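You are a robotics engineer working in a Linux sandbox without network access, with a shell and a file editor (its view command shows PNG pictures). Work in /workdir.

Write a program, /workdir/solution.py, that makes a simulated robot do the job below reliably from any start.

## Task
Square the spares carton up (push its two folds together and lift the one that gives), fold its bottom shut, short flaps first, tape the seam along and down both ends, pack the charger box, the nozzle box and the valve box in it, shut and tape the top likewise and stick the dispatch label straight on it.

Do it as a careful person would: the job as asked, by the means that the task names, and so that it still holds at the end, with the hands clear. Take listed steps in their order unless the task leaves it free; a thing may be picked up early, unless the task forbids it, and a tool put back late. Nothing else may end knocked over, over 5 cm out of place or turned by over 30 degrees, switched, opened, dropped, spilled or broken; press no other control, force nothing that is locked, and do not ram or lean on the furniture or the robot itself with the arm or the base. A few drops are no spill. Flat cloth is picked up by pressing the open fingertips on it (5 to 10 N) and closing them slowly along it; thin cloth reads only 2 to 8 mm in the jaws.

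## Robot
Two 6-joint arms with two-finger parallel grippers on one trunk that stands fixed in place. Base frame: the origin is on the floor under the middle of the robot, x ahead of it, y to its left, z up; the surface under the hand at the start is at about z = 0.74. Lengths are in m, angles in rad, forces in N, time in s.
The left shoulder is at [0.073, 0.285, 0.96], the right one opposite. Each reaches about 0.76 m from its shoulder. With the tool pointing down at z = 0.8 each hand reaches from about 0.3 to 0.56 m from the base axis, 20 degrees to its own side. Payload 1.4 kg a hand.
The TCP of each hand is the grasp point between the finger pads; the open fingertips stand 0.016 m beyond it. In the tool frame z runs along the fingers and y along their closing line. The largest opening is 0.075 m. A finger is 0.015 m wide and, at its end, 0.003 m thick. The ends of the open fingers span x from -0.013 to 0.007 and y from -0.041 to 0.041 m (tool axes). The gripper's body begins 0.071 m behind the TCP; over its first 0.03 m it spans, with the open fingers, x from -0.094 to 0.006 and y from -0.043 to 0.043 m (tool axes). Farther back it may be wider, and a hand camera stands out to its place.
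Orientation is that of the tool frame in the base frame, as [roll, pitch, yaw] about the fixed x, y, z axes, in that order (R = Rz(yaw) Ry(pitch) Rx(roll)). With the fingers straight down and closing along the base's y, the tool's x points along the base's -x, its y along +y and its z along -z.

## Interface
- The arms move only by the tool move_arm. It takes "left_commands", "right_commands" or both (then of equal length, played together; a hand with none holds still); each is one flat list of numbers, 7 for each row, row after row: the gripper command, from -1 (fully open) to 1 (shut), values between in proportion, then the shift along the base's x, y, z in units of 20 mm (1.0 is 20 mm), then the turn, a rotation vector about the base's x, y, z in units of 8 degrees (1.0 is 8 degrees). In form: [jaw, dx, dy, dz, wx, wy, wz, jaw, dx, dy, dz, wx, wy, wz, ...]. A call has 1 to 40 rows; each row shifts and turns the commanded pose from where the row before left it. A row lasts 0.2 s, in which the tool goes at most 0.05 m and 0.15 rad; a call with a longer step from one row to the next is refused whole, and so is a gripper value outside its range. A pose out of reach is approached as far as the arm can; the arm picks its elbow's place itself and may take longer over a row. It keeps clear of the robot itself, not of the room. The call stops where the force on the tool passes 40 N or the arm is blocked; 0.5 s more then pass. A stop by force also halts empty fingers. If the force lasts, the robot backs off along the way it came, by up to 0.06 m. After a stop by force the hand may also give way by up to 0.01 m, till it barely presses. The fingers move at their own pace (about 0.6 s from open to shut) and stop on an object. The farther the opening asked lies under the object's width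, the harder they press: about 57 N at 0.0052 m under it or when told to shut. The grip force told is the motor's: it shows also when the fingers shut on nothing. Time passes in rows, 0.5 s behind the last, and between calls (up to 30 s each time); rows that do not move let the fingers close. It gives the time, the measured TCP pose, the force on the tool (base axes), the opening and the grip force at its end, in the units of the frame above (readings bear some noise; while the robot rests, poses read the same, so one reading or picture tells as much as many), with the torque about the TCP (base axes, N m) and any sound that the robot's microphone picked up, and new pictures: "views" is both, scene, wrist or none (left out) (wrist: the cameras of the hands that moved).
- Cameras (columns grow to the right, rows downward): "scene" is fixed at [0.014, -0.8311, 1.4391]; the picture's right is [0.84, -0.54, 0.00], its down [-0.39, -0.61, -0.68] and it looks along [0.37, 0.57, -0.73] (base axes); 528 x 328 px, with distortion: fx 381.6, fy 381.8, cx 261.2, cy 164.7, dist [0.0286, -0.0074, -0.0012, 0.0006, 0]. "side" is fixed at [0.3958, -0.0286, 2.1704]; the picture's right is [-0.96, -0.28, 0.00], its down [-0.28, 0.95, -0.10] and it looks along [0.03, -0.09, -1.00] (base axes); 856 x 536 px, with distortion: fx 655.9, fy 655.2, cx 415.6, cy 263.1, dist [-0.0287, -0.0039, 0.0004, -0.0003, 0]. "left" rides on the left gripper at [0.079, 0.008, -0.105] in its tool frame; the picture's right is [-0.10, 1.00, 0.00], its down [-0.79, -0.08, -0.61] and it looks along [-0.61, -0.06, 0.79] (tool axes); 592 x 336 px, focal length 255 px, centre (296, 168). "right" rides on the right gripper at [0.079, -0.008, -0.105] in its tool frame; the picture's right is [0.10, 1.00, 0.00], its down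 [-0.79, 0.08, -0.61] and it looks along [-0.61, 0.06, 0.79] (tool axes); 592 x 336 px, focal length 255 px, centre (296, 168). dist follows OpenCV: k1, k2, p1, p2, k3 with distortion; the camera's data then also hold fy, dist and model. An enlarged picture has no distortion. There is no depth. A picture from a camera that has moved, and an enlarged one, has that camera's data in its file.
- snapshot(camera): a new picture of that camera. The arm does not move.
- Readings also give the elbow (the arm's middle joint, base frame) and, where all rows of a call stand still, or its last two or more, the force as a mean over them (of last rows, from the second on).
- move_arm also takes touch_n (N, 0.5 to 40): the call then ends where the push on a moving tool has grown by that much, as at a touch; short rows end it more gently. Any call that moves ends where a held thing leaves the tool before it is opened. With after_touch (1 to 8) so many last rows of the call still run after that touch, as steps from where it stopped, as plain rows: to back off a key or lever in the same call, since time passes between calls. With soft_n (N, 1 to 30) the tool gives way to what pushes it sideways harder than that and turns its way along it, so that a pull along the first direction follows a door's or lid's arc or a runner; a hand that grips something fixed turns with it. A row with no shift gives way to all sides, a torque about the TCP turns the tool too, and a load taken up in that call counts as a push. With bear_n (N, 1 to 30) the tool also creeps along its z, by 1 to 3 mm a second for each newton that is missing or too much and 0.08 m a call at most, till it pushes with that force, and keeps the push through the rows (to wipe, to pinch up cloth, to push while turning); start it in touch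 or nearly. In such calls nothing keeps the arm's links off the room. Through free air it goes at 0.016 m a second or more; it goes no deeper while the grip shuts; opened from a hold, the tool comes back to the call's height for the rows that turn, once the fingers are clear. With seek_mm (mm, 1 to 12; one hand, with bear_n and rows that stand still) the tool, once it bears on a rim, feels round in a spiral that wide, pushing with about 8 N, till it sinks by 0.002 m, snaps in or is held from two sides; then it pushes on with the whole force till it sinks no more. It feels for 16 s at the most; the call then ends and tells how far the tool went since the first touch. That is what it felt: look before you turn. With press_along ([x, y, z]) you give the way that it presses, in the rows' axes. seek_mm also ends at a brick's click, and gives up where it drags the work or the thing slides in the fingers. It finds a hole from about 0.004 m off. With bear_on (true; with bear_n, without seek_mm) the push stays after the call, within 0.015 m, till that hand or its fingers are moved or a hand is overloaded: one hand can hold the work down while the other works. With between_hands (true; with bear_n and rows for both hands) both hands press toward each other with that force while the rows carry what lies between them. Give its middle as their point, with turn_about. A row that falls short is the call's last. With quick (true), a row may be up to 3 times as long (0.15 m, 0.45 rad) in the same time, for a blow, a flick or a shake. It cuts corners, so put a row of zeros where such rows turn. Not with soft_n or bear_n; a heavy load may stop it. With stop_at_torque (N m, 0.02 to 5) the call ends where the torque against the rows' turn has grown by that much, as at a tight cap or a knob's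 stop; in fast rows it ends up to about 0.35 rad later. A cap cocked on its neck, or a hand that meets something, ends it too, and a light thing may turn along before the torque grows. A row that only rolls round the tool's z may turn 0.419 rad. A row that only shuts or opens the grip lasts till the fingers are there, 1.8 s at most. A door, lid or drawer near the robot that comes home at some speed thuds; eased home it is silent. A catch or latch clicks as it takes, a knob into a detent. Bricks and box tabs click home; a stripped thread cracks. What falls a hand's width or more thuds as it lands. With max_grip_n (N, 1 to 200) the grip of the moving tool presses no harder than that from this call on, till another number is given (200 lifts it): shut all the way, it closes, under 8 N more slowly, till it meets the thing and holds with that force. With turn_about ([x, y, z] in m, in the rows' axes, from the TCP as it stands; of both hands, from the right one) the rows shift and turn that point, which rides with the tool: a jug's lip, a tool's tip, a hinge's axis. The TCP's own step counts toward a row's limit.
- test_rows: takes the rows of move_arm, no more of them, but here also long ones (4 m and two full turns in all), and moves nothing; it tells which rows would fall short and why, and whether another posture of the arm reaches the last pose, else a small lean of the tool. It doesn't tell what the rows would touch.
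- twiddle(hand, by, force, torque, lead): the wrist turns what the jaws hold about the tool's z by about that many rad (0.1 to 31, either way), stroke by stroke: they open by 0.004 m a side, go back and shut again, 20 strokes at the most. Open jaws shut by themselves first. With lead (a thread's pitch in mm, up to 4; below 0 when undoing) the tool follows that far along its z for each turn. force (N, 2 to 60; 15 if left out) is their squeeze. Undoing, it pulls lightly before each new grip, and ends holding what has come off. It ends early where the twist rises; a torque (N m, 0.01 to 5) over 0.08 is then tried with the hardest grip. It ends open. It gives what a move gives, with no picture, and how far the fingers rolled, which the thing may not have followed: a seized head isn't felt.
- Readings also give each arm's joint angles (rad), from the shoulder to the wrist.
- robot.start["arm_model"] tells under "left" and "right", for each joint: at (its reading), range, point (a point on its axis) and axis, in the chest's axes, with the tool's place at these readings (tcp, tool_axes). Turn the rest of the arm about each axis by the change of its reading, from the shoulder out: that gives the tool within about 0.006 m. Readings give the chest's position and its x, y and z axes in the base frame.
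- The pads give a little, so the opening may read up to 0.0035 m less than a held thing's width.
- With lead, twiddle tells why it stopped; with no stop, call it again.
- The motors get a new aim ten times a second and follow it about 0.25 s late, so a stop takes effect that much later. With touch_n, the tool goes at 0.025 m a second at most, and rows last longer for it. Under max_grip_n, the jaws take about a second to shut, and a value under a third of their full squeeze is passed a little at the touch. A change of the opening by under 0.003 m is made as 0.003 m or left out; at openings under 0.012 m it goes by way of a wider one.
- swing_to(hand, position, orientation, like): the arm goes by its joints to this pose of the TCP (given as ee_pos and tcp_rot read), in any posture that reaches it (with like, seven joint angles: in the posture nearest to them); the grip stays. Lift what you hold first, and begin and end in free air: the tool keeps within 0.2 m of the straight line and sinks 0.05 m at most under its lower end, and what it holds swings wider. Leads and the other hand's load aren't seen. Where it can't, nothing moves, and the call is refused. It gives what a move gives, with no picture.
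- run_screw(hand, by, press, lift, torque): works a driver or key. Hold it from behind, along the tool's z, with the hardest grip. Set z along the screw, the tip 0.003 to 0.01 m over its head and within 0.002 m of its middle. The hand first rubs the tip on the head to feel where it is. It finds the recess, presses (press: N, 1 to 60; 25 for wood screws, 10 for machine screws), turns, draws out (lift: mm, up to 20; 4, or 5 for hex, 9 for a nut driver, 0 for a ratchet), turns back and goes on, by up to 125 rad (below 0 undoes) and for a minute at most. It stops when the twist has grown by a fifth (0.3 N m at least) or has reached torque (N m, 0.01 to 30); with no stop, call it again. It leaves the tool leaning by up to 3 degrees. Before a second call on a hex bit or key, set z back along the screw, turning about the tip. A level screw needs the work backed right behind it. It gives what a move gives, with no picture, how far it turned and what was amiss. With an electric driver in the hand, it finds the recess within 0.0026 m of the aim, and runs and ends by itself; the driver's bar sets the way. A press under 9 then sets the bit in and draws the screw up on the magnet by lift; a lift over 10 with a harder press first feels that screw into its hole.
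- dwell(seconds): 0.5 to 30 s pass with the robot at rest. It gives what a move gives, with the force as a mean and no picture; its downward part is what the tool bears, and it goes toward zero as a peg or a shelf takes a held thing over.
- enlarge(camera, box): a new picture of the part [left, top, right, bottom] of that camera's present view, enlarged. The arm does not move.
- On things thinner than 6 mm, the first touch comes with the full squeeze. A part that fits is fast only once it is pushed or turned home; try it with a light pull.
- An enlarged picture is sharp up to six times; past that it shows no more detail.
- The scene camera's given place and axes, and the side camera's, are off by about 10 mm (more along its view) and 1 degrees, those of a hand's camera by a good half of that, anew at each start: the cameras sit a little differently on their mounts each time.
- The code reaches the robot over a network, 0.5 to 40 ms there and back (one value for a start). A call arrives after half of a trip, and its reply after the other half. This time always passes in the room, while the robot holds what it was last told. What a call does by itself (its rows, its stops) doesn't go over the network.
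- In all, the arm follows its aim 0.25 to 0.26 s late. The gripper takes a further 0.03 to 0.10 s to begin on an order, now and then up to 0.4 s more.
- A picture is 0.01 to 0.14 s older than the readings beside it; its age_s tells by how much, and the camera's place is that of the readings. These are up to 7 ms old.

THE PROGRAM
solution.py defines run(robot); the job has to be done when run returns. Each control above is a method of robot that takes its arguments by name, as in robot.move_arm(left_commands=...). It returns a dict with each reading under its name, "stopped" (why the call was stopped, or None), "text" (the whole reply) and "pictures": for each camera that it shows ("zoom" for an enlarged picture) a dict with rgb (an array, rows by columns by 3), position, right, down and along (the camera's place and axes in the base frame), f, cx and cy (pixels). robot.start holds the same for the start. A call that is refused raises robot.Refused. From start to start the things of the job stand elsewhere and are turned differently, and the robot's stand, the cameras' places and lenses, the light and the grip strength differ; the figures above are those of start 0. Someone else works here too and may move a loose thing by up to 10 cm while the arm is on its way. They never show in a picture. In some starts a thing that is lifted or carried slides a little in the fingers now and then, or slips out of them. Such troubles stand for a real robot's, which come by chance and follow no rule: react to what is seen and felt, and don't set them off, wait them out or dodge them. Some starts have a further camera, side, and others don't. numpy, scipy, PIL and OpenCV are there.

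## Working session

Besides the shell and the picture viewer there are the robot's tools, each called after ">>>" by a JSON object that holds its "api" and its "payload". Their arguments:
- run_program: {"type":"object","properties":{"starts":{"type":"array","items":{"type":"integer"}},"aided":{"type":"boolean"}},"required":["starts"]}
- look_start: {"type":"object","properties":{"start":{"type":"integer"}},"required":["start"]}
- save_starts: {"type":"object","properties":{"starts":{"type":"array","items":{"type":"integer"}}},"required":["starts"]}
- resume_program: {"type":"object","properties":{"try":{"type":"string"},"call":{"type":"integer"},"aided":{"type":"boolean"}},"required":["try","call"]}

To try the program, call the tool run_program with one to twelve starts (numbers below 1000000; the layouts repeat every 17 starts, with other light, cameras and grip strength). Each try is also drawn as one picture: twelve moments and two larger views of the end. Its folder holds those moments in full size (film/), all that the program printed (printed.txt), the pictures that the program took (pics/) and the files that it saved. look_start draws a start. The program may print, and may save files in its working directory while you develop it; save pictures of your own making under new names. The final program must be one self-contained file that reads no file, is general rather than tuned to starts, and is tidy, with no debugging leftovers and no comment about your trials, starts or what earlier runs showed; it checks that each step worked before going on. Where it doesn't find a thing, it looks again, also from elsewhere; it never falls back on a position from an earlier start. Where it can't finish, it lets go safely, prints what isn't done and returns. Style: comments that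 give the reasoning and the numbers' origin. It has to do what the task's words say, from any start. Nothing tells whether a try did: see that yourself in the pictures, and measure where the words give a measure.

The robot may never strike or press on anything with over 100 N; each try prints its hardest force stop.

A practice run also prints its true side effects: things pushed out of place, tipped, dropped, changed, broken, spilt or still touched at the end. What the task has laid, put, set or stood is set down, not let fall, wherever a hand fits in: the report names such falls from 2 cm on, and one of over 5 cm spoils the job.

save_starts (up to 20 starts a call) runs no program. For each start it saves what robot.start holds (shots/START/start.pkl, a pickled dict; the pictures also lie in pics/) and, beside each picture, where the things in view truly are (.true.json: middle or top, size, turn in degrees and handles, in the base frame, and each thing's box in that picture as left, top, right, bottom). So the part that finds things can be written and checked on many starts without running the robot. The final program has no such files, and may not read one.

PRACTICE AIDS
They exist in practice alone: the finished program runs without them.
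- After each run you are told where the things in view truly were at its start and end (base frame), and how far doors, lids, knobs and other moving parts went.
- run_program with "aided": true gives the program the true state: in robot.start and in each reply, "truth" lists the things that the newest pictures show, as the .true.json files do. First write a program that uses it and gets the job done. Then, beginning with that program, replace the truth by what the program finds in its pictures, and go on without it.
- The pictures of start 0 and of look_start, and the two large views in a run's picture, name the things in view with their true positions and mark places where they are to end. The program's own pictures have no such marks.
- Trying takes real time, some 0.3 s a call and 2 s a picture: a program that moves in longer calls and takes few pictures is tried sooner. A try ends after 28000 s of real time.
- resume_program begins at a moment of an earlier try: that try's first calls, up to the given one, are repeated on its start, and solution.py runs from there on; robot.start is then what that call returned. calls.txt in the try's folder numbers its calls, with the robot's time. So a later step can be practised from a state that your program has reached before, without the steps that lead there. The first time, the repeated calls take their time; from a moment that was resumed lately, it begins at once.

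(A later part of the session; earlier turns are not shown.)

```bash
cd /workdir; cat src/a_base.py src/b_arm.py
```

```text
import cv2
import numpy as np
from scipy.ndimage import map_coordinates
from scipy.spatial import ConvexHull
from scipy.spatial.transform import Rotation

X, Y, Z = np.eye(3)
TABLE = 0.74                    # height of the work surface; the arms are calibrated against it
HANDS = ("left", "right")


class Trouble(Exception):
    """A step did not work out."""


# ---------------------------------------------------------------------------------------------
# Small geometry. Lengths are in m; angles are in degrees, except joint angles and rotation vectors.
# ---------------------------------------------------------------------------------------------

def vec(*values):
    return np.array(values, float)


def norm(v):
    return np.linalg.norm(v, axis=-1)


def unit(v):
    return np.asarray(v, float) / norm(v)[..., None]


def sin(degrees):
    return np.sin(np.radians(degrees))


def cos(degrees):
    return np.cos(np.radians(degrees))


def wrap(degrees, period=360):
    return (degrees + period / 2) % period - period / 2


def bearing(v):
    return np.degrees(np.arctan2(v[1], v[0]))


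def heading(yaw):
    return vec(cos(yaw), sin(yaw), 0)


def spin(axis, radians):
    """Rotation matrices about a unit axis, for one angle or an array of them."""
    x, y, z = axis
    k = np.array([[0, -z, y], [z, 0, -x], [-y, x, 0]])
    a = np.asarray(radians, float)[..., None, None]
    return np.eye(3) + np.sin(a) * k + (1 - np.cos(a)) * (k @ k)


def turn(axis, degrees):
    return spin(unit(axis), np.radians(degrees))


def rotvec(R):
    return Rotation.from_matrix(R).as_rotvec()


def matrix(v):
    return Rotation.from_rotvec(v).as_matrix()


def frame(z, x):
    """Axes (as columns) with this z, and x as near as can be to the one given."""
    z = unit(z)
    x = unit(x - z * (x @ z))
    return np.column_stack([x, np.cross(z, x), z])


def beads(a, b, ra, rb, n):
    """A row of n spheres [x, y, z, radius] from a to b."""
    return np.linspace([*a, ra], [*b, rb], n)


SIGNS = np.array([[i, j, k] for i in (-1, 1) for j in (-1, 1) for k in (-1, 1)])


class Block:
    """An oriented box: an obstacle for the planner, and a part of a model for the cameras."""

    def __init__(self, centre, axes, size):
        self.centre, self.axes, self.half = np.asarray(centre, float), axes, np.asarray(size, float) / 2

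    def corners(self):
        return self.centre + (SIGNS * self.half) @ self.axes.T

    def gap(self, spheres):
        d = np.abs((spheres[..., :3] - self.centre) @ self.axes) - self.half
        return norm(np.maximum(d, 0)) + np.minimum(d.max(-1), 0) - spheres[..., 3]

    def spheres(self, radius):
        """Spheres that fill the block, for when a hand carries it."""
        reach = np.maximum(self.half - 0.7 * radius, 0)
        grid = np.meshgrid(*[np.linspace(-r, r, int(np.ceil(1.4 * r / radius)) + 1) for r in reach])
        points = self.centre + np.stack(grid, -1).reshape(-1, 3) @ self.axes.T
        return np.c_[points, np.full(len(points), radius)]


# ---------------------------------------------------------------------------------------------
# The arms
# ---------------------------------------------------------------------------------------------

# Joint ranges and link lengths as robot.start["arm_model"] gives them (its third joint is a dummy).
RANGE = np.array([[-2.583, 3.019], [-1.535, 2.059], [0.035, 3.054], [-1.535, 1.535], [0.035, 3.106], [-2.059, 2.059]])
MOUNT, SHOULDER, UPPER, FORE, WRIST, HAND = vec(0.06, 0.3, 0.96), 0.02, 0.264, vec(0.245, 0, 0.06), 0.074, vec(0.1663, 0, -0.044)
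TOOL_AXES = np.column_stack([-Z, Y, X])
TIP = 0.016                     # the fingertips stand this far beyond the TCP
OPEN = 0.075
# Each joint acts as a spring with dry friction: it stops short of its aim by LAG (rad) and gives
# way by torque / STIFFNESS. Both follow from commanded against measured angles.
LAG = vec(0.006, 0.013, 0.013, 0.017, 0.017, 0.016)
STIFFNESS = vec(80, 80, 80, 10, 10, 10)
# Spread of what the readings do not show: the arm's mounting (shift, tilt), the zeros of its
# joints, and its camera's mounting (shift, tilt). These 18 numbers are found anew at each start.
ERROR_SPREAD = np.repeat([0.007, 0.02, 0.03, 0.03, 0.005, 0.01], 3)


def hand_spheres(opening):
    """The hand in tool axes: two wedge-shaped fingers, the body, and the camera on its stalk."""
    rows = []
    for s in (1, -1):
        y = s * opening / 2
        rows += [beads((-0.003, y + s * 0.002, 0.010), (-0.004, y + s * 0.011, -0.06), 0.008, 0.013, 6),
                 beads((-0.02, y + s * 0.005, -0.005), (-0.078, y + s * 0.011, -0.065), 0.007, 0.013, 5),
                 beads((-0.025, y + s * 0.008, -0.035), (-0.04, y + s * 0.011, -0.06), 0.012, 0.016, 2)]
    rows += [beads((x, -0.04, -0.088), (x, 0.04, -0.088), 0.021, 0.021, 3) for x in (-0.075, -0.044, -0.012)]
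    rows += [beads((-0.044, 0, -0.12), (-0.044, 0, -0.166), 0.038, 0.04, 3),
             beads((0.01, 0, -0.112), (0.06, 0, -0.112), 0.01, 0.01, 4), [[0.087, 0, -0.112, 0.026]]]
    return np.vstack(rows)


class Way:
    """A waypoint: the TCP's true pose, the jaws' opening (None keeps it) and the force to push with."""

    def __init__(self, p, R, jaw=None, push=(0, 0, 0)):
        self.p, self.R, self.jaw, self.push = np.asarray(p, float), R, jaw, np.asarray(push, float)

    def shifted(self, by, jaw=None):
        return Way(self.p + by, self.R, self.jaw if jaw is None else jaw)

    def back(self, distance, jaw=None):
        return self.shifted(-self.R[:, 2] * distance, jaw)


def tip_at(point, R, jaw=None, push=(0, 0, 0)):
    return Way(point - R[:, 2] * TIP, R, jaw, push)


def pointing(toward, tilt, roll=0):
    """Tool axes with the fingers tilted from straight down toward a bearing. At roll 0 the camera is on the low side."""
    return frame(heading(toward) * sin(tilt) - Z * cos(tilt), -heading(toward) * cos(tilt) - Z * sin(tilt)) @ turn(Z, roll)


class Arm:
    """Kinematics of one arm, and what is known of its state."""

    def __init__(self, name):
        self.name = name
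        self.side = 1 if name == "right" else -1
        self.mount = MOUNT * vec(1, -self.side, 1)
        self.error = np.zeros(18)
        self.q = self.aim = self.command = None     # measured joints, wanted joints, last commanded pose
        self.width = self.jaw = OPEN                # measured and wanted opening
        self.drift = np.zeros(6)                    # which way each joint last went, -1 to 1
        self.bias = np.zeros(6)                     # what is left of the joints' lag, near one pose
        self.push = np.zeros(3)
        self.let_go()

    def let_go(self):
        """Forget the held thing: its spheres, its weight (N) and middle, and the point that pushes (tool axes)."""
        self.cargo, self.weight, self.weight_at, self.point = np.zeros((0, 4)), 0.0, np.zeros(3), Z * TIP

    def chain(self, q):
        """TCP, tool axes, and the joints' places and axes as the readings have them; q may be a stack."""
        s = self.side
        q = np.moveaxis(np.asarray(q, float), -1, 0)
        R1 = spin(Z, s * q[0])
        R2, R3, R4 = (R1 @ spin(Y, a) for a in np.cumsum([q[1], q[2] - np.pi / 2, q[3]], axis=0))
        R5 = R4 @ spin(Z, -s * (q[4] - np.pi / 2))
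        R6 = R5 @ spin(X, s * q[5])
        shoulder = self.mount + R1[..., 0] * SHOULDER
        elbow = shoulder + R2[..., 2] * UPPER
        wrist = elbow + R3 @ FORE
        knuckle = wrist + R4[..., 0] * WRIST
        places = np.stack([self.mount + 0 * elbow, shoulder, elbow, wrist, knuckle, knuckle], -2)
        axes = np.stack([s * R1[..., 2], R1[..., 1], R1[..., 1], R1[..., 1], -s * R4[..., 2], s * R5[..., 0]], -2)
        return knuckle + R6 @ HAND, R6 @ TOOL_AXES, places, axes

    def solve(self, p, R):
        """Inverse of chain (elbow up): the joint angles, and how much reach is to spare."""
        s, fore = self.side, norm(FORE)
        knuckle = p - R @ TOOL_AXES.T @ HAND - self.mount
        pan = np.arctan2(knuckle[1], knuckle[0])
        R6 = spin(Z, -pan) @ R @ TOOL_AXES.T
        pitch = (np.arctan2(-R6[2, 0], R6[0, 0]) + 2) % (2 * np.pi) - 2
        yaw = np.arcsin(np.clip(R6[1, 0], -1, 1))
        rest = spin(Z, -yaw) @ spin(Y, -pitch) @ R6
        out, up = norm(knuckle[:2]) - SHOULDER - WRIST * np.cos(pitch), knuckle[2] + WRIST * np.sin(pitch)
        span = np.hypot(out, up)
        bend = np.arccos(np.clip((span ** 2 - UPPER ** 2 - fore ** 2) / (2 * UPPER * fore), -1, 1))
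        q2 = np.arctan2(out, up) - np.arctan2(fore * np.sin(bend), UPPER + fore * np.cos(bend))
        q3 = bend + np.arctan2(FORE[2], FORE[0])
        q = vec(s * pan, q2, q3, pitch - q2 - q3 + np.pi / 2, np.pi / 2 - s * yaw, s * np.arctan2(rest[2, 1], rest[1, 1]))
        return q, UPPER + fore - span

    def true(self, q=None, error=None):
        """Where the TCP, the tool axes and the joints truly are at these readings."""
        e = self.error if error is None else error
        p, R, places, _ = self.chain((self.q if q is None else q) + e[6:12])
        tilt, origin = matrix(e[3:6]), self.mount + e[:3]
        return origin + (p - self.mount) @ tilt.T, tilt @ R, origin + (places - self.mount) @ tilt.T

    def joints(self, way):
        """The readings at which the TCP is truly at way, and the reach to spare."""
        tilt = matrix(self.error[3:6])
        q, spare = self.solve(self.mount + (way.p - self.mount - self.error[:3]) @ tilt, tilt.T @ way.R)
        return q - self.error[6:12], spare

    def ease(self, q, spare=1.0):
        """How far (rad) a posture is from the joints' ends; below 0 it cannot be taken.
        Near its ends the fifth joint folds the hand against the wrist, so it keeps 0.25 more."""
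        margin = np.minimum(q - RANGE[:, 0], RANGE[:, 1] - q) - vec(0, 0, 0, 0, 0.25, 0)
        return np.minimum(margin.min(-1), 10 * spare)

    def here(self, jaw=None):
        """The pose that the hand was last sent to."""
        return Way(*self.true(self.aim)[:2], jaw)

    def spheres(self, q=None, opening=None, laden=True):
        """The arm as spheres: 15 from the shoulder to the wrist, then the hand and what it holds."""
        p, R, places = self.true(q)
        hand = np.vstack([hand_spheres(self.width if opening is None else opening), self.cargo[:None if laden else 0]])
        mix = np.vstack([np.linspace(np.eye(6)[i], np.eye(6)[i + 1], n) for i, n in ((1, 5), (2, 7), (3, 3))])
        radii = np.r_[np.linspace(0.055, 0.05, 5), np.linspace(0.048, 0.04, 7), [0.042] * 3, hand[:, 3]]
        centres = np.concatenate([mix @ places, p[..., None, :] + hand[:, :3] @ np.swapaxes(R, -1, -2)], -2)
        return np.concatenate([centres, np.broadcast_to(radii[:, None], centres.shape[:-1] + (1,))], -1)

    def levers(self, q, point):
        """Joint torques per newton (6 x 3) for a force at this point of the tool."""
        p, R, places, axes = self.chain(q)
        return np.cross(axes, p + R @ point - places)

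    def sag(self, q):
        return LAG * self.drift + self.bias + self.levers(q, self.weight_at) @ Z * self.weight / STIFFNESS

    def command_for(self, q, push):
        """The pose to ask for so that the soft joints come to rest at q and push with that force."""
        self.drift = np.clip(self.drift + (q - self.aim) / 0.003, -1, 1)
        self.aim, self.push = q, push
        q = q + self.sag(q) + self.levers(q, self.point) @ push / STIFFNESS
        return self.chain(np.clip(q, RANGE[:, 0] + 0.005, RANGE[:, 1] - 0.005))[:2]

    def felt(self):
        """The force that the tool exerts, from how far the joints stay behind their command."""
        torque = (self.solve(*self.command)[0] - self.q - self.sag(self.q)) * STIFFNESS
        doubt = LAG * STIFFNESS
        return np.linalg.lstsq(self.levers(self.q, self.point) / doubt[:, None], torque / doubt, rcond=None)[0]

    def miss(self):
        """From where the tool's pushing point should be to where it is."""
        (p, R, _), (p0, R0, _) = self.true(), self.true(self.aim)
        return p + R @ self.point - p0 - R0 @ self.point


def sphere_gap(a, b):
    """Least gap between each set of spheres in the stack a and the spheres b."""
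    square = (a[..., :3] ** 2).sum(-1)[..., None] + (b[..., :3] ** 2).sum(-1)[..., None, :] \
        - 2 * a[..., :3] @ np.swapaxes(b[..., :3], -1, -2)
    return (np.sqrt(np.maximum(square, 0)) - a[..., 3:] - b[..., None, :, 3]).min((-1, -2))


class Rig:
    """Moves both arms along true poses, and finds ways round obstacles."""

    def __init__(self, robot):
        self.robot = robot
        self.arms = {name: Arm(name) for name in HANDS}
        self.heard = ""
        self.random = np.random.default_rng(0)
        self.read(robot.start)
        self.restart()

    def read(self, reply):
        for name, arm in self.arms.items():
            if name + "_ee_pos" in reply:
                R = Rotation.from_euler("xyz", reply[name + "_tcp_rot"]).as_matrix()
                arm.q = arm.solve(np.array(reply[name + "_ee_pos"]), R)[0]
                arm.width = reply[name + "_gripper_width"]

    def restart(self):
        """At the start and after a stop, both hands' commands begin from the measured poses."""
        for arm in self.arms.values():
            arm.aim, arm.command = arm.q, arm.chain(arm.q)[:2]
            arm.drift, arm.bias, arm.push = np.zeros(6), np.zeros(6), np.zeros(3)

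    def call(self, control, **arguments):
        try:
            reply = getattr(self.robot, control)(**arguments)
        except self.robot.Refused as refusal:
            raise Trouble(f"{control} was refused: {refusal}")
        self.read(reply)
        self.heard += reply["text"]
        return reply

    def play(self, tracks, **options):
        """Send tracks of (joints, opening, push), one sample for each 0.2 s, as rows of move_arm."""
        count = len(next(iter(tracks.values())))
        rows = {name: [] for name in tracks}
        for i in range(count):
            steps = {}
            for name, track in tracks.items():
                arm = self.arms[name]
                q, arm.jaw, push = track[i]
                before, arm.command = arm.command, arm.command_for(q, push)
                steps[name] = arm.command[0] - before[0], rotvec(arm.command[1] @ before[1].T)
            # A row may go 0.05 m and 0.15 rad; its units are 20 mm and 8 degrees.
            parts = int(max(max(norm(d) / 0.049, norm(r) / 0.148) for d, r in steps.values())) + 1
            for name, (d, r) in steps.items():
                rows[name] += [[1 - 2 * self.arms[name].jaw / OPEN, *(d / parts / 0.02), *(r / parts / np.radians(8))]] * parts
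            if i == count - 1 or len(rows[name]) > 35:
                reply = self.call("move_arm", **{n + "_commands": np.ravel(r).tolist() for n, r in rows.items()}, **options)
                rows = {name: [] for name in tracks}
                if reply["stopped"]:
                    self.restart()
                    raise Trouble("a move was stopped: " + reply["stopped"])

    def move(self, speed=0.1, swivel=35, rate=20, wait=0, **ways):
        """Straight moves through waypoints (left=..., right=...), the hands keeping step with each other."""
        ways = {name: way if isinstance(way, list) else [way] for name, way in ways.items()}
        last = {name: Way(*self.arms[name].true(self.arms[name].aim)[:2], self.arms[name].jaw, self.arms[name].push)
                for name in ways}
        tracks = {name: [] for name in ways}
        for i in range(max(map(len, ways.values()))):
            legs = {name: (last[name], way[min(i, len(way) - 1)]) for name, way in ways.items()}
            seconds = max(max(norm(b.p - a.p) / speed, np.degrees(norm(rotvec(b.R @ a.R.T))) / swivel, norm(b.push - a.push) / rate)
                          for a, b in legs.values())
            count = int(seconds / 0.2 - 1e-6) + 1
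            for name, (a, b) in legs.items():
                arm, jaw = self.arms[name], a.jaw if b.jaw is None else b.jaw
                for f in np.arange(1, count + 1) / count:
                    q, spare = arm.joints(Way(a.p + f * (b.p - a.p), matrix(f * rotvec(b.R @ a.R.T)) @ a.R))
                    if arm.ease(q, spare) < -0.15:
                        raise Trouble(f"the {name} arm cannot reach {np.round(b.p, 2)}")
                    tracks[name].append((q, jaw, a.push + f * (b.push - a.push)))
                last[name] = Way(b.p, b.R, jaw, b.push)
        # The spheres are about 10 mm fatter than the arms.
        gap = sphere_gap(*[arm.spheres(np.array([arm.aim] + [q for q, _, _ in tracks.get(name, [])])) for name, arm in self.arms.items()])
        if gap.min() < min(gap[0] - 0.003, -0.012):
            raise Trouble("the arms would meet")
        self.play({name: track + track[-1:] * round(wait / 0.2) for name, track in tracks.items()})

    def grip(self, name, opening, force=200):
        """Work the jaws of a hand that stands still; gives the opening reached."""
        arm = self.arms[name]
        self.play({name: [(arm.aim, opening, arm.push)] * 4}, max_grip_n=force)
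        return arm.width

    def trim(self, *names):
        """Take out what friction has left of the error, before fine work near this pose."""
        for name in names:
            arm = self.arms[name]
            short = arm.aim - arm.q
            # A joint that has to go back must first cross its friction band.
            back = (np.abs(short) > 0.004) & (short * arm.drift < 0)
            arm.drift[back] = np.sign(short[back])
            arm.bias += short * np.where(back, 0.5, 1)
        self.play({name: [(self.arms[name].aim, self.arms[name].jaw, self.arms[name].push)] for name in names})

    def clearance(self, name, q, blocks, opening=None, touched=None):
        """Least gap, for a stack of postures, to the table, the blocks, the arm's own links and the other arm.
        For work on the blocks in touched, the fingers' last 3 cm may touch those and the table, and the other arm is left out."""
        arm = self.arms[name]
        body = spheres = arm.spheres(q, opening)
        gaps = [block.gap(spheres).min(-1) for block in blocks] + [sphere_gap(spheres[..., 15:, :], spheres[..., :9, :])]
        if touched is None:
            gaps.append(sphere_gap(spheres, self.arms[HANDS[name == "left"]].spheres()))
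        else:
            body = np.delete(spheres, 15 + np.flatnonzero(hand_spheres(0)[:, 2] > TIP - 0.04), axis=-2)
            gaps += [block.gap(body).min(-1) for block in touched]
        return np.min(gaps + [(body[..., 2] - body[..., 3]).min(-1) - TABLE], axis=0)

    def route(self, name, goal, blocks, opening):
        """Joint postures from here to goal that keep 25 mm clear; nearer only where the ends are."""
        arm = self.arms[name]
        ends = np.array([arm.aim, goal])
        end_gap = self.clearance(name, ends, blocks, opening)

        def free(a, b):
            q = np.linspace(a, b, int(np.abs(b - a).max() / 0.04) + 2)
            wanted = (end_gap - 0.004 + 0.04 * np.abs(q[:, None] - ends).max(-1)).min(-1)
            return (self.clearance(name, q, blocks, opening) >= np.minimum(wanted, 0.025)).all()

        if free(*ends):
            return list(ends)
        # Two trees of postures grow from the ends till they meet; then corners are cut.
        trees = [[(q, None)] for q in ends]
        for i in range(1500):
            tree, facing = trees[i % 2], trees[1 - i % 2]
            target = np.clip(ends[i % 2] + self.random.normal(0, self.random.choice([0.2, 0.5, 1.0]), 6), *RANGE.T)
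            near = min(tree, key=lambda node: norm(node[0] - target))
            q = near[0] + (target - near[0]) * min(1, 0.6 / norm(target - near[0]))
            if arm.ease(q) < 0.1 or not free(near[0], q):
                continue
            tree.append((q, near))
            met = min(facing, key=lambda node: norm(node[0] - q))
            if free(q, met[0]):
                break
        else:
            raise Trouble(f"no free way for the {name} arm")
        path = []
        for node in (tree[-1], met)[::1 - 2 * (i % 2)]:
            path.reverse()
            while node:
                path.append(node[0])
                node = node[1]
        for _ in range(60):
            if len(path) > 2:
                i, j = np.sort(self.random.choice(len(path) - 1, 2, replace=False))
                a, b = (path[k] + (path[k + 1] - path[k]) * self.random.random() for k in (i, j))
                if free(a, b):
                    path[i + 1:j + 1] = [a, b]
        return path

    def travel(self, name, goal, blocks, jaw=None, pace=1.0):
        """Go through free air to a waypoint or a posture."""
        arm = self.arms[name]
        if isinstance(goal, Way):
            jaw = goal.jaw if jaw is None else jaw
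            goal, spare = arm.joints(goal)
            if arm.ease(goal, spare) < -0.15:
                raise Trouble(f"the {name} arm cannot reach its goal")
        jaw = arm.jaw if jaw is None else jaw
        path = self.route(name, goal, blocks, max(jaw, arm.width))
        dense = np.vstack([np.linspace(a, b, 20) for a, b in zip(path, path[1:])])
        p, R = arm.chain(dense)[:2]
        # 0.2 m/s and 0.65 rad/s stay within what a row allows.
        seconds = np.r_[0, np.cumsum(np.maximum(norm(np.diff(p, axis=0)) / 0.2, norm(rotvec(R[1:] @ np.swapaxes(R[:-1], 1, 2))) / 0.65))] / pace
        times = np.linspace(0, seconds[-1], int(seconds[-1] / 0.2) + 2)[1:]
        arm.bias = np.zeros(6)
        track = [(q, jaw, np.zeros(3)) for q in np.column_stack([np.interp(times, seconds, c) for c in dense.T])]
        self.play({name: track + track[-1:] * 3})       # the arm takes 0.6 s more to come to rest
```

```bash
cd /workdir; cat src/c_vision.py src/d_things.py
```

```text
# ---------------------------------------------------------------------------------------------
# Seeing: models made of convex parts are laid over the pictures, and fitted by their outlines
# ---------------------------------------------------------------------------------------------

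FIXED_SPREAD = np.repeat([0.012, 0.018], 3)     # a fixed camera is off by about 10 mm and 1 degree
# Hue (degrees), saturation and brightness of each paint. Glare pales a colour but keeps its hue.
PAINTS = {"card": ((23, 52), (0.17, 2), 0.10), "table": ((95, 182), (0.10, 2), 0.05),
          "blue": ((209, 245), (0.24, 2), 0.20), "orange": ((6, 27), (0.30, 2), 0.20),
          "red": ((-25, 12), (0.28, 2), 0.15), "roll": ((22, 46), (0.36, 2), 0.12),
          "white": ((-999, 999), (-1, 0.19), 0.50)}


def ramp(value, at, width):
    return np.clip((value - at) / width + 0.5, 0, 1)


def sample(image, uv, outside=0.0):
    return map_coordinates(image, [uv[..., 1], uv[..., 0]], order=1, cval=outside)


class View:
    """One picture (without distortion), and the posture that the robot had in it."""

    def __init__(self, camera, picture, arms, errors):
        self.camera, self.arms, self.errors = camera, arms, errors
        self.rgb = np.asarray(picture["rgb"], np.uint8)
        self.size = np.array(self.rgb.shape[1::-1])
        self.f, self.middle = picture["f"], vec(picture["cx"], picture["cy"])
        self.postures = {name: (arm.q, arm.width) for name, arm in arms.items()}
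        self.place = np.array(picture["position"], float)
        self.axes = Rotation.from_matrix(np.column_stack([picture[k] for k in ("right", "down", "along")])).as_matrix()
        if camera in arms:      # a hand's camera is kept in tool axes
            p, R = arms[camera].chain(arms[camera].q)[:2]
            self.place, self.axes = (self.place - p) @ R, R.T @ self.axes
        self.maps = {}

    def pose(self, error=None):
        e = self.errors[self.camera] if error is None else error
        place, axes = self.place + e[-6:-3], matrix(e[-3:]) @ self.axes
        if self.camera in self.arms:
            p, R, _ = self.arms[self.camera].true(self.postures[self.camera][0], e)
            return p + R @ place, R @ axes
        return place, axes

    def project(self, points, pose=None):
        place, axes = pose or self.pose()
        local = (points - place) @ axes
        return self.middle + self.f * local[..., :2] / np.maximum(local[..., 2:], 1e-3)

    def paint(self, name):
        """How much each pixel looks like this paint, 0 to 1; "thing" is all that is not table."""
        if name == "thing":
            return 1 - self.paint("table")
        if name not in self.maps:
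            hue, saturation, value = cv2.split(cv2.cvtColor(cv2.GaussianBlur(self.rgb / np.float32(255), (0, 0), 0.7), cv2.COLOR_RGB2HSV))
            hue = (hue + 60) % 360 - 60
            (h0, h1), (s0, s1), v0 = PAINTS[name]
            self.maps[name] = (ramp(hue, h0, 6) * ramp(hue, h1, -6) * ramp(saturation, s0, 0.08)
                               * ramp(saturation, s1, -0.08) * ramp(value, v0, 0.08))
        return self.maps[name]

    def sees(self, points, border=4):
        """Which points lie in the picture with no part of the robot in front of them."""
        place, axes = pose = self.pose()
        if "robot" not in self.maps:
            u, v = np.meshgrid(*[np.arange(2, n + 4, 4) for n in self.size])
            rays = unit(np.dstack([(np.dstack([u, v]) - self.middle) / self.f, np.ones(u.shape)]) @ axes.T)
            spheres = np.vstack([self.arms[name].spheres(q, width, False) for name, (q, width) in self.postures.items()]
                                + [beads((-0.04, 0, 0.75), (-0.04, 0, 1.5), 0.05, 0.05, 14)])
            depth = np.full(u.shape, 9.0)
            for centre, radius in zip(spheres[:, :3] - place, spheres[:, 3] + 0.002):
                if norm(centre) > radius + 0.03:    # nearer than that is the camera's own stalk
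                    depth[rays @ centre > np.sqrt(centre @ centre - radius ** 2)] = norm(centre) - radius
            if self.camera in self.arms:            # the rail of the fingers crosses the bottom of a hand's picture
                depth[(v > 252) & (np.abs(u - self.middle[0]) < 200)] = 0
            self.maps["robot"] = depth
        uv = self.project(points, pose)
        cell = (np.clip(uv, 0, self.size - 1) // 4).astype(int)
        return ((uv > border) & (uv < self.size - 1 - border)).all(-1) & (self.maps["robot"][cell[..., 1], cell[..., 0]] > norm(points - place))

    def outline(self, parts):
        """Points along the visible outlines of parts [(corners, paint)], about 7 pixels apart.
        Each is a mix of two corners (a row of weights), with its outward direction and its paint."""
        place, _ = pose = self.pose()
        corners = np.vstack([c for c, _ in parts])
        cones, weights, normals, paints, first = [], [], [], [], 0
        for points, paint in parts:
            # The faces of the hull of a part and the camera that meet at the camera graze the part's outline.
            hull = ConvexHull(np.vstack([points, place]), qhull_options="QJ")
            grazing = (hull.simplices == len(points)).any(1)
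            cones.append((hull.equations[grazing, :3], paint))
            for (i, j, _), normal in zip(np.sort(hull.simplices[grazing]), cones[-1][0]):
                count = min(int(self.f * norm(unit(points[i] - place) - unit(points[j] - place)) / 7 + 0.5), 30)
                mix = np.zeros((count, len(corners)))
                mix[:, first + i] = (np.arange(count) + 0.5) / max(count, 1)
                mix[:, first + j] = 1 - mix[:, first + i]
                weights += [mix]
                normals += [normal] * count
                paints += [paint] * count
            first += len(points)
        weights, normals, paints = np.vstack(weights), np.reshape(normals, (-1, 3)), np.array(paints, str)
        points = weights @ corners
        keep = self.sees(points)
        for pixels in (1.5, 4):     # no other part of the same paint may lie just outside
            rays = unit(points - place) + normals * pixels / self.f
            for planes, paint in cones:
                keep &= ~((rays @ planes.T < 0).all(1) & (paints == paint))
        return weights[keep], normals[keep], paints[keep]

    def edges(self, uv, outward, paints, reach):
        """Seek the end of the paint within reach pixels of each point; gives how far out it lies, and whether it was found."""
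        span = int(reach.max(initial=0)) + 4
        steps = np.arange(-span, span + 1)
        line = uv[:, None] + steps[:, None] * outward[:, None]
        amount = np.zeros(line.shape[:2])
        for paint in set(paints):
            amount[paints == paint] = sample(self.paint(paint), line[paints == paint], np.nan)
        inside = (amount[:, :-6] + amount[:, 1:-5] + amount[:, 2:-4]) / 3
        outside = (amount[:, 4:-2] + amount[:, 5:-1] + amount[:, 6:]) / 3
        drop, far = np.nan_to_num(inside - outside), np.abs(steps[3:-3]) / reach[:, None]
        best = np.argmax(np.where(far <= 1, drop - 0.3 * far, -9), 1)
        found, offset = drop[np.arange(len(uv)), best] > 0.5, steps[3:-3][best].astype(float)
        # Finer than a pixel: the colour's share of the inside colour, summed across the edge.
        for _ in range(2):
            line = uv[:, None] + (offset[:, None] + np.arange(-2.5, 2.6, 0.5))[..., None] * outward[:, None]
            colour = np.stack([sample(self.rgb[..., k].astype(np.float32), line) for k in range(3)], -1)
            colour = colour - 0.8 * colour.mean(-1, keepdims=True)      # shadows hug edges, so brightness counts little
            colour = colour - colour[:, -2:].mean(1, keepdims=True)
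            step = colour[:, :2].mean(1, keepdims=True)
            share = np.clip((colour * step).sum(-1) / ((step ** 2).sum(-1) + 1), 0, 1)
            offset += np.clip(share[:, 2:-2].sum(1) * 0.5 - 1.75, -1, 1)
        return offset, found


class Fit(dict):
    """Fitted values by name. support is the share of the visible outline that lies on an edge, count the
    number of points that do, and doubt the spread that is left of each value."""
    support, count, doubt = 0.0, 0, None

    def merit(self):
        return self.support * min(self.count, 150)


def fit(views, model, guess, spread, reaches=(0.02, 0.012, 0.006, 0.004, 0.003)):
    """Fit the values named in spread so that the outlines of model(values) lie on edges in all views.
    A camera's name among them stands for that camera's errors. Each round seeks edges within its reach (m)."""
    sizes = [np.size(s) for s in spread.values()]
    names, scale = np.repeat(list(spread), sizes), np.hstack(list(spread.values()))

    def unpack(x):
        changes = np.split(x * scale, np.cumsum(sizes)[:-1])
        return Fit(guess, **{k: guess[k] + d.reshape(np.shape(guess[k])) for k, d in zip(spread, changes)})

    def corners(values):
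        return np.vstack([c for c, _ in model(values)])

    cameras = {view.camera for view in views}
    x, information = np.zeros(len(scale)), np.eye(len(scale))
    for reach in reaches:
        values = unpack(x)
        parts, now = model(values), corners(values)
        nudged = [unpack(x + 0.01 * e) for e in np.eye(len(x))]
        moved = [None if name in cameras else corners(v) for name, v in zip(names, nudged)]
        rows, misses, ranges, seen = [np.zeros((0, len(x)))], [[]], [[]], 0
        for view in views:
            if view.camera in spread:
                view.errors[view.camera][:] = values[view.camera]
            pose = view.pose()
            weights, normals, paints = view.outline(parts)
            uv, outward = view.project(weights @ now, pose), unit((normals @ pose[1])[:, :2])
            pixels = np.clip(reach * view.f / norm(weights @ now - pose[0]), 2.5, 50)
            offset, found = view.edges(uv, outward, paints, pixels)
            weights, outward, uv, seen = weights[found], outward[found], uv[found], seen + len(found)
            row = np.zeros((len(uv), len(x)))
            for i, name in enumerate(names):
                if name == view.camera:
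                    row[:, i] = ((view.project(weights @ now, view.pose(nudged[i][name])) - uv) * outward).sum(1) / 0.01
                elif name not in cameras:
                    row[:, i] = ((view.project(weights @ moved[i], pose) - uv) * outward).sum(1) / 0.01
            rows.append(row), misses.append(offset[found]), ranges.append(pixels[found])
        J, miss, slack = np.vstack(rows), np.hstack(misses), np.hstack(ranges) / 4
        step = np.zeros(len(x))
        for widen in (4, 2, 1, 1):
            # Points far off count less. Neighbours share their errors, so one counts as 3 pixels unsure.
            weight = 1 / (9 + slack ** 2) / (1 + ((miss - J @ step) / (slack * widen)) ** 2)
            information = J.T @ (J * weight[:, None]) + np.eye(len(x))
            step = np.linalg.solve(information, J.T @ (miss * weight) - x)
        x = x + step
    result = unpack(x)
    result.count = int((np.abs(miss - J @ step) < np.maximum(2 * slack, 1.5)).sum())
    result.support = result.count / max(seen, 1)
    result.doubt = dict(zip(names, np.sqrt(np.diag(np.linalg.inv(information))) * scale))
    for camera in cameras & set(spread):
        views[0].errors[camera][:] = result[camera]
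    return result


def search(views, model, guess, span, twist, step=0.012):
    """The x, y and yaw within span and twist of guess at which the model's paint best fills its outline and ends there."""
    parts, middle = model(guess), vec(guess["x"], guess["y"], 0)
    shifts = np.stack(np.meshgrid(*[np.arange(-span, span + 1e-6, step)] * 2, [0]), -1).reshape(-1, 1, 3)
    turns = np.arange(-twist, twist + 1, 5)
    scores = np.zeros((len(turns), len(shifts)))
    for view in views:
        weights, normals, paints = (a[::2] for a in view.outline(parts))
        points, pose = weights @ np.vstack([c for c, _ in parts]) - middle, view.pose()
        for i, angle in enumerate(turns):
            for out in vec(-2, -0.8, 0.8, 2) * step:
                uv = view.project(middle + shifts + (points + out * normals) @ turn(Z, angle).T, pose)
                for paint in set(paints):
                    scores[i] -= np.sign(out) * sample(view.paint(paint), uv[:, paints == paint], 0.3).sum(1) / len(points)
    i, j = np.unravel_index(scores.argmax(), scores.shape)
    return dict(guess, x=guess["x"] + shifts[j, 0, 0], y=guess["y"] + shifts[j, 0, 1], yaw=guess["yaw"] + turns[i])


CELL = 0.004
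PLAN = np.stack(np.meshgrid(np.arange(0.05, 0.95, CELL), np.arange(-0.95, 0.6, CELL), indexing="ij"), -1)


def plan_view(views, paint, height):
    """A map of the table from above: how much of the paint the views show on a level plane, and how many see each cell."""
    points = np.dstack([PLAN, np.full(PLAN.shape[:2], height)])
    total, count = np.zeros((2,) + PLAN.shape[:2])
    for view in views:
        # Grazing views smear tall things far across the plane.
        seen = view.sees(points) & (unit(points - view.pose()[0])[..., 2] < -0.4)
        total[seen] += sample(view.paint(paint), view.project(points[seen]))
        count += seen
    return total / np.maximum(count, 1), count


def rectangles(views, paint, height, size, rim=0.012, allowed=True, wanted=3):
    """The best places [(score, x, y, yaw)] for a level rectangle of this paint, with none of it on a rim round it."""
    amount, count = plan_view(views, paint, height)
    evidence = np.float32((2 * amount - 1) * (count > 0))
    reach = int((norm(size) / 2 + 1.5 * rim) / CELL)
    offsets = np.stack(np.meshgrid(*[np.arange(-reach, reach + 1) * CELL] * 2, indexing="ij"), -1)
    yaws, scores = np.arange(-180, 0, 6), []
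    for yaw in yaws:
        beyond = (np.abs(offsets @ turn(Z, yaw)[:2, :2]) - np.divide(size, 2)).max(-1)
        inner, outer = beyond < 0, (beyond >= 0) & (beyond < rim)
        scores.append(cv2.filter2D(evidence, -1, np.float32(0.6 * inner / inner.sum() - 0.4 * outer / outer.sum()), borderType=cv2.BORDER_CONSTANT))
    best, which = np.where(allowed, np.max(scores, 0), -1), np.argmax(scores, 0)
    found = []
    for _ in range(wanted):
        cell = np.unravel_index(best.argmax(), best.shape)
        found.append((best[cell], *PLAN[cell], yaws[which[cell]]))
        best[norm(PLAN - PLAN[cell]) < min(size)] = -1
    return found


# ---------------------------------------------------------------------------------------------
# The things of the job, with their sizes as measured
# ---------------------------------------------------------------------------------------------

LENGTH, WIDTH, BOARD, FLAP = 0.24, 0.17, 0.0035, 0.087      # inside length and width of the carton
SHORT_WALL, LONG_WALL = 0.093, 0.101                        # the long flaps hinge one board higher
FLAPS = ("left end", "right end", "near", "far")                 # two short flaps, then two long ones


class Carton:
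    """The carton from its values: x, y, yaw, shear (the angle at its left fold) and the upper flaps' angles.

    u runs along its length to the robot's right, w across it away from the robot. It may be "lying" on a
    long wall with the bottom flaps toward the robot, or stand on "flaps", or on its "base" when that is shut.
    Own axes: u, across, and along the tube toward the upper flaps. Flaps stand at 0 and are shut at 90."""

    def __init__(self, values):
        self.values = values
        self.yaw, self.shear, self.rests = values["yaw"], values["shear"], values["rests"]
        self.u = heading(self.yaw)
        self.w = np.cross(Z, self.u)
        if self.rests == "lying":
            self.axes, height = np.column_stack([self.u, Z, -self.w]), BOARD + WIDTH / 2 * sin(self.shear)
        else:
            self.axes, height = np.column_stack([self.u, self.w, Z]), LONG_WALL / 2 + (FLAP if self.rests == "flaps" else BOARD / 2)
        self.centre = vec(values["x"], values["y"], TABLE + height)
        self.top = self.centre + Z * (LONG_WALL + BOARD) / 2        # the middle of the shut top

    def wall(self, name):
        """A wall's middle, its direction along, its inward normal, its length and its height."""
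        u, v, n = self.axes.T
        slant = u * cos(self.shear) + v * sin(self.shear)
        sign = -1 if name in FLAPS[::2] else 1
        if name in FLAPS[:2]:
            inward = -sign * np.cross(slant, n)
            return self.centre + sign * u * LENGTH / 2 - inward * BOARD / 2, slant, inward, WIDTH, SHORT_WALL
        return self.centre + sign * (slant * WIDTH / 2 + v * BOARD / 2), u, -sign * v, LENGTH, LONG_WALL

    def flap(self, name, angle=None, end=1):
        """A flap's hinge, its direction from the hinge to its edge, and the normal along which it is folded."""
        middle, _, inward, _, height = self.wall(name)
        n, a = self.axes[:, 2] * end, self.values[name] if angle is None else angle
        return middle + n * height / 2, n * cos(a) + inward * sin(a), inward * cos(a) - n * sin(a)

    def blocks(self):
        blocks = []
        for name in FLAPS:
            middle, along, inward, length, height = self.wall(name)
            blocks.append(Block(middle, np.column_stack([along, self.axes[:, 2], inward]), (length, height, BOARD)))
            for end, angle in ((1, None), (-1, 90 if self.rests == "base" else 0)):
                hinge, out, normal = self.flap(name, angle, end)
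                blocks.append(Block(hinge + out * FLAP / 2, np.column_stack([along, out, normal]), (length - 0.004, FLAP, BOARD)))
        return blocks

    def points(self):
        """Points 3 cm apart all over its boards."""
        return np.vstack([block.spheres(0.02)[:, :3] for block in self.blocks()] + [block.corners() for block in self.blocks()])

    def but(self, **changes):
        return Carton(dict(self.values, **changes))


def carton_model(values):
    return [(block.corners(), "card") for block in Carton(values).blocks()]


def flat_carton(x, y, yaw):
    return dict(dict.fromkeys(FLAPS, 0.0), x=x, y=y, yaw=yaw, shear=2.2, rests="lying")


def placed(values, offset, size):
    """A block that stands on the table, offset (along, across) from the place in values."""
    axes = turn(Z, values["yaw"])
    return Block(vec(values["x"], values["y"], values.get("floor", TABLE) + size[2] / 2) + axes @ vec(*offset, 0), axes, size)


def top_face(block):
    return block.corners()[1::2]


BOXES = {"charger box": ((0.105, 0.055, 0.040), "blue"), "nozzle box": ((0.085, 0.045, 0.032), "orange"),
         "valve box": ((0.070, 0.050, 0.036), "white")}
LABEL, FEEDER, FEEDER_BACK = (0.114, 0.076), (0.118, 0.120, 0.075), 0.026   # the label's yaw points from its barcode to the feeder's back
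LEAFLET = vec(0.193, 0.42, 0.265)                                           # a tent, its yaw from its front to its back


def box_model(values):
    size, paint = BOXES[values["name"]]
    block = placed(values, (0, 0), size)
    # A white box's sides look dark in the shade, so only its top counts as white.
    return [(block.corners(), "thing"), (top_face(block) if paint == "white" else block.corners(), paint)]


def feeder_model(values):
    return [(placed(values, (FEEDER_BACK, 0), FEEDER).corners(), "thing"), (top_face(placed(values, (0, 0), (*LABEL, FEEDER[2]))), "white"),
            (top_face(placed(values, (0, 0), (*LABEL, FEEDER[2]))), "thing")]


def leaflet_front(values):
    depth, width, height = LEAFLET
    axes = turn(Z, values["yaw"]) @ turn(Y, np.degrees(np.arctan2(depth / 2, height)))
    return Block(placed(values, (-depth / 4, 0), LEAFLET).centre, axes, (0.002, width, np.hypot(depth / 2, height)))


def leaflet_model(values):
    return [(leaflet_front(values).corners(), "white")]


# The tape gun's own axes: forward along the handle, toward the side that leads when taping, and along the roll.
# It lies on the table with the third pointing down.
HANDLE = Block((-0.095, 0.0175, 0), np.eye(3), (0.126, 0.022, 0.027))
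ROLL, ROLL_RADIUS, HUB_RADIUS, GUN_HALF = vec(0.031, -0.007, 0), 0.054, 0.036, 0.029
ROLLER, ROLLER_RADIUS = vec(0.136, 0.053, 0), 0.012
CIRCLE = np.array([heading(a) for a in range(0, 360, 15)])
GUN_SPHERES = np.vstack([beads((-0.148, 0.0175, 0), (-0.04, 0.0175, 0), 0.017, 0.017, 7),
                         [[*(ROLL + 0.03 * c + Z * z), 0.025] for c in CIRCLE[::3] for z in (-0.006, 0.006)],
                         beads(ROLLER - Z * 0.018, ROLLER + Z * 0.018, 0.012, 0.012, 3),
                         beads((0.11, 0.035, -0.015), (0.11, 0.035, 0.015), 0.015, 0.015, 2), [[-0.04, -0.022, 0.018, 0.016]]])


def gun_parts(origin, axes, hub=True):
    """The handle, the roll, and the hub that shows on one face of the roll."""
    parts = [(HANDLE.corners(), "red"), (np.vstack([ROLL + ROLL_RADIUS * CIRCLE + Z * z for z in (-0.025, 0.025)]), "roll")]
    parts += [(ROLL + HUB_RADIUS * CIRCLE - Z * 0.025, "red")] * hub
    return [(origin + corners @ axes.T, paint) for corners, paint in parts]


def lying_gun(values):
    return vec(values["x"], values["y"], TABLE + GUN_HALF), frame(-Z, heading(values["yaw"]))


def gun_model(values):
    return gun_parts(*lying_gun(values))


MODELS = dict(dict.fromkeys(BOXES, box_model), feeder=feeder_model, leaflet=leaflet_model, gun=gun_model, carton=carton_model)


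def obstacle(name, values):
    """The blocks that the arms have to keep clear of."""
    if name == "carton":
        return Carton(values).blocks()
    if name == "leaflet":
        return [leaflet_front(values), placed(values, (LEAFLET[0] / 4, 0), LEAFLET * vec(0.5, 1, 1))]
    if name == "feeder":
        return [placed(values, (FEEDER_BACK, 0), FEEDER), Block(vec(values["x"], values["y"], TABLE + FEEDER[2]), turn(Z, values["yaw"]), (*LABEL, 0.002))]
    if name == "gun":
        return [placed(values, (-0.095, -0.0175), (0.126, 0.024, 0.045)), placed(values, (0.02, 0.007), (0.135, 0.11, 0.058)),
                placed(values, (0.115, -0.04), (0.07, 0.05, 0.058))]
    return [placed(values, (0, 0), BOXES[name][0])]
```

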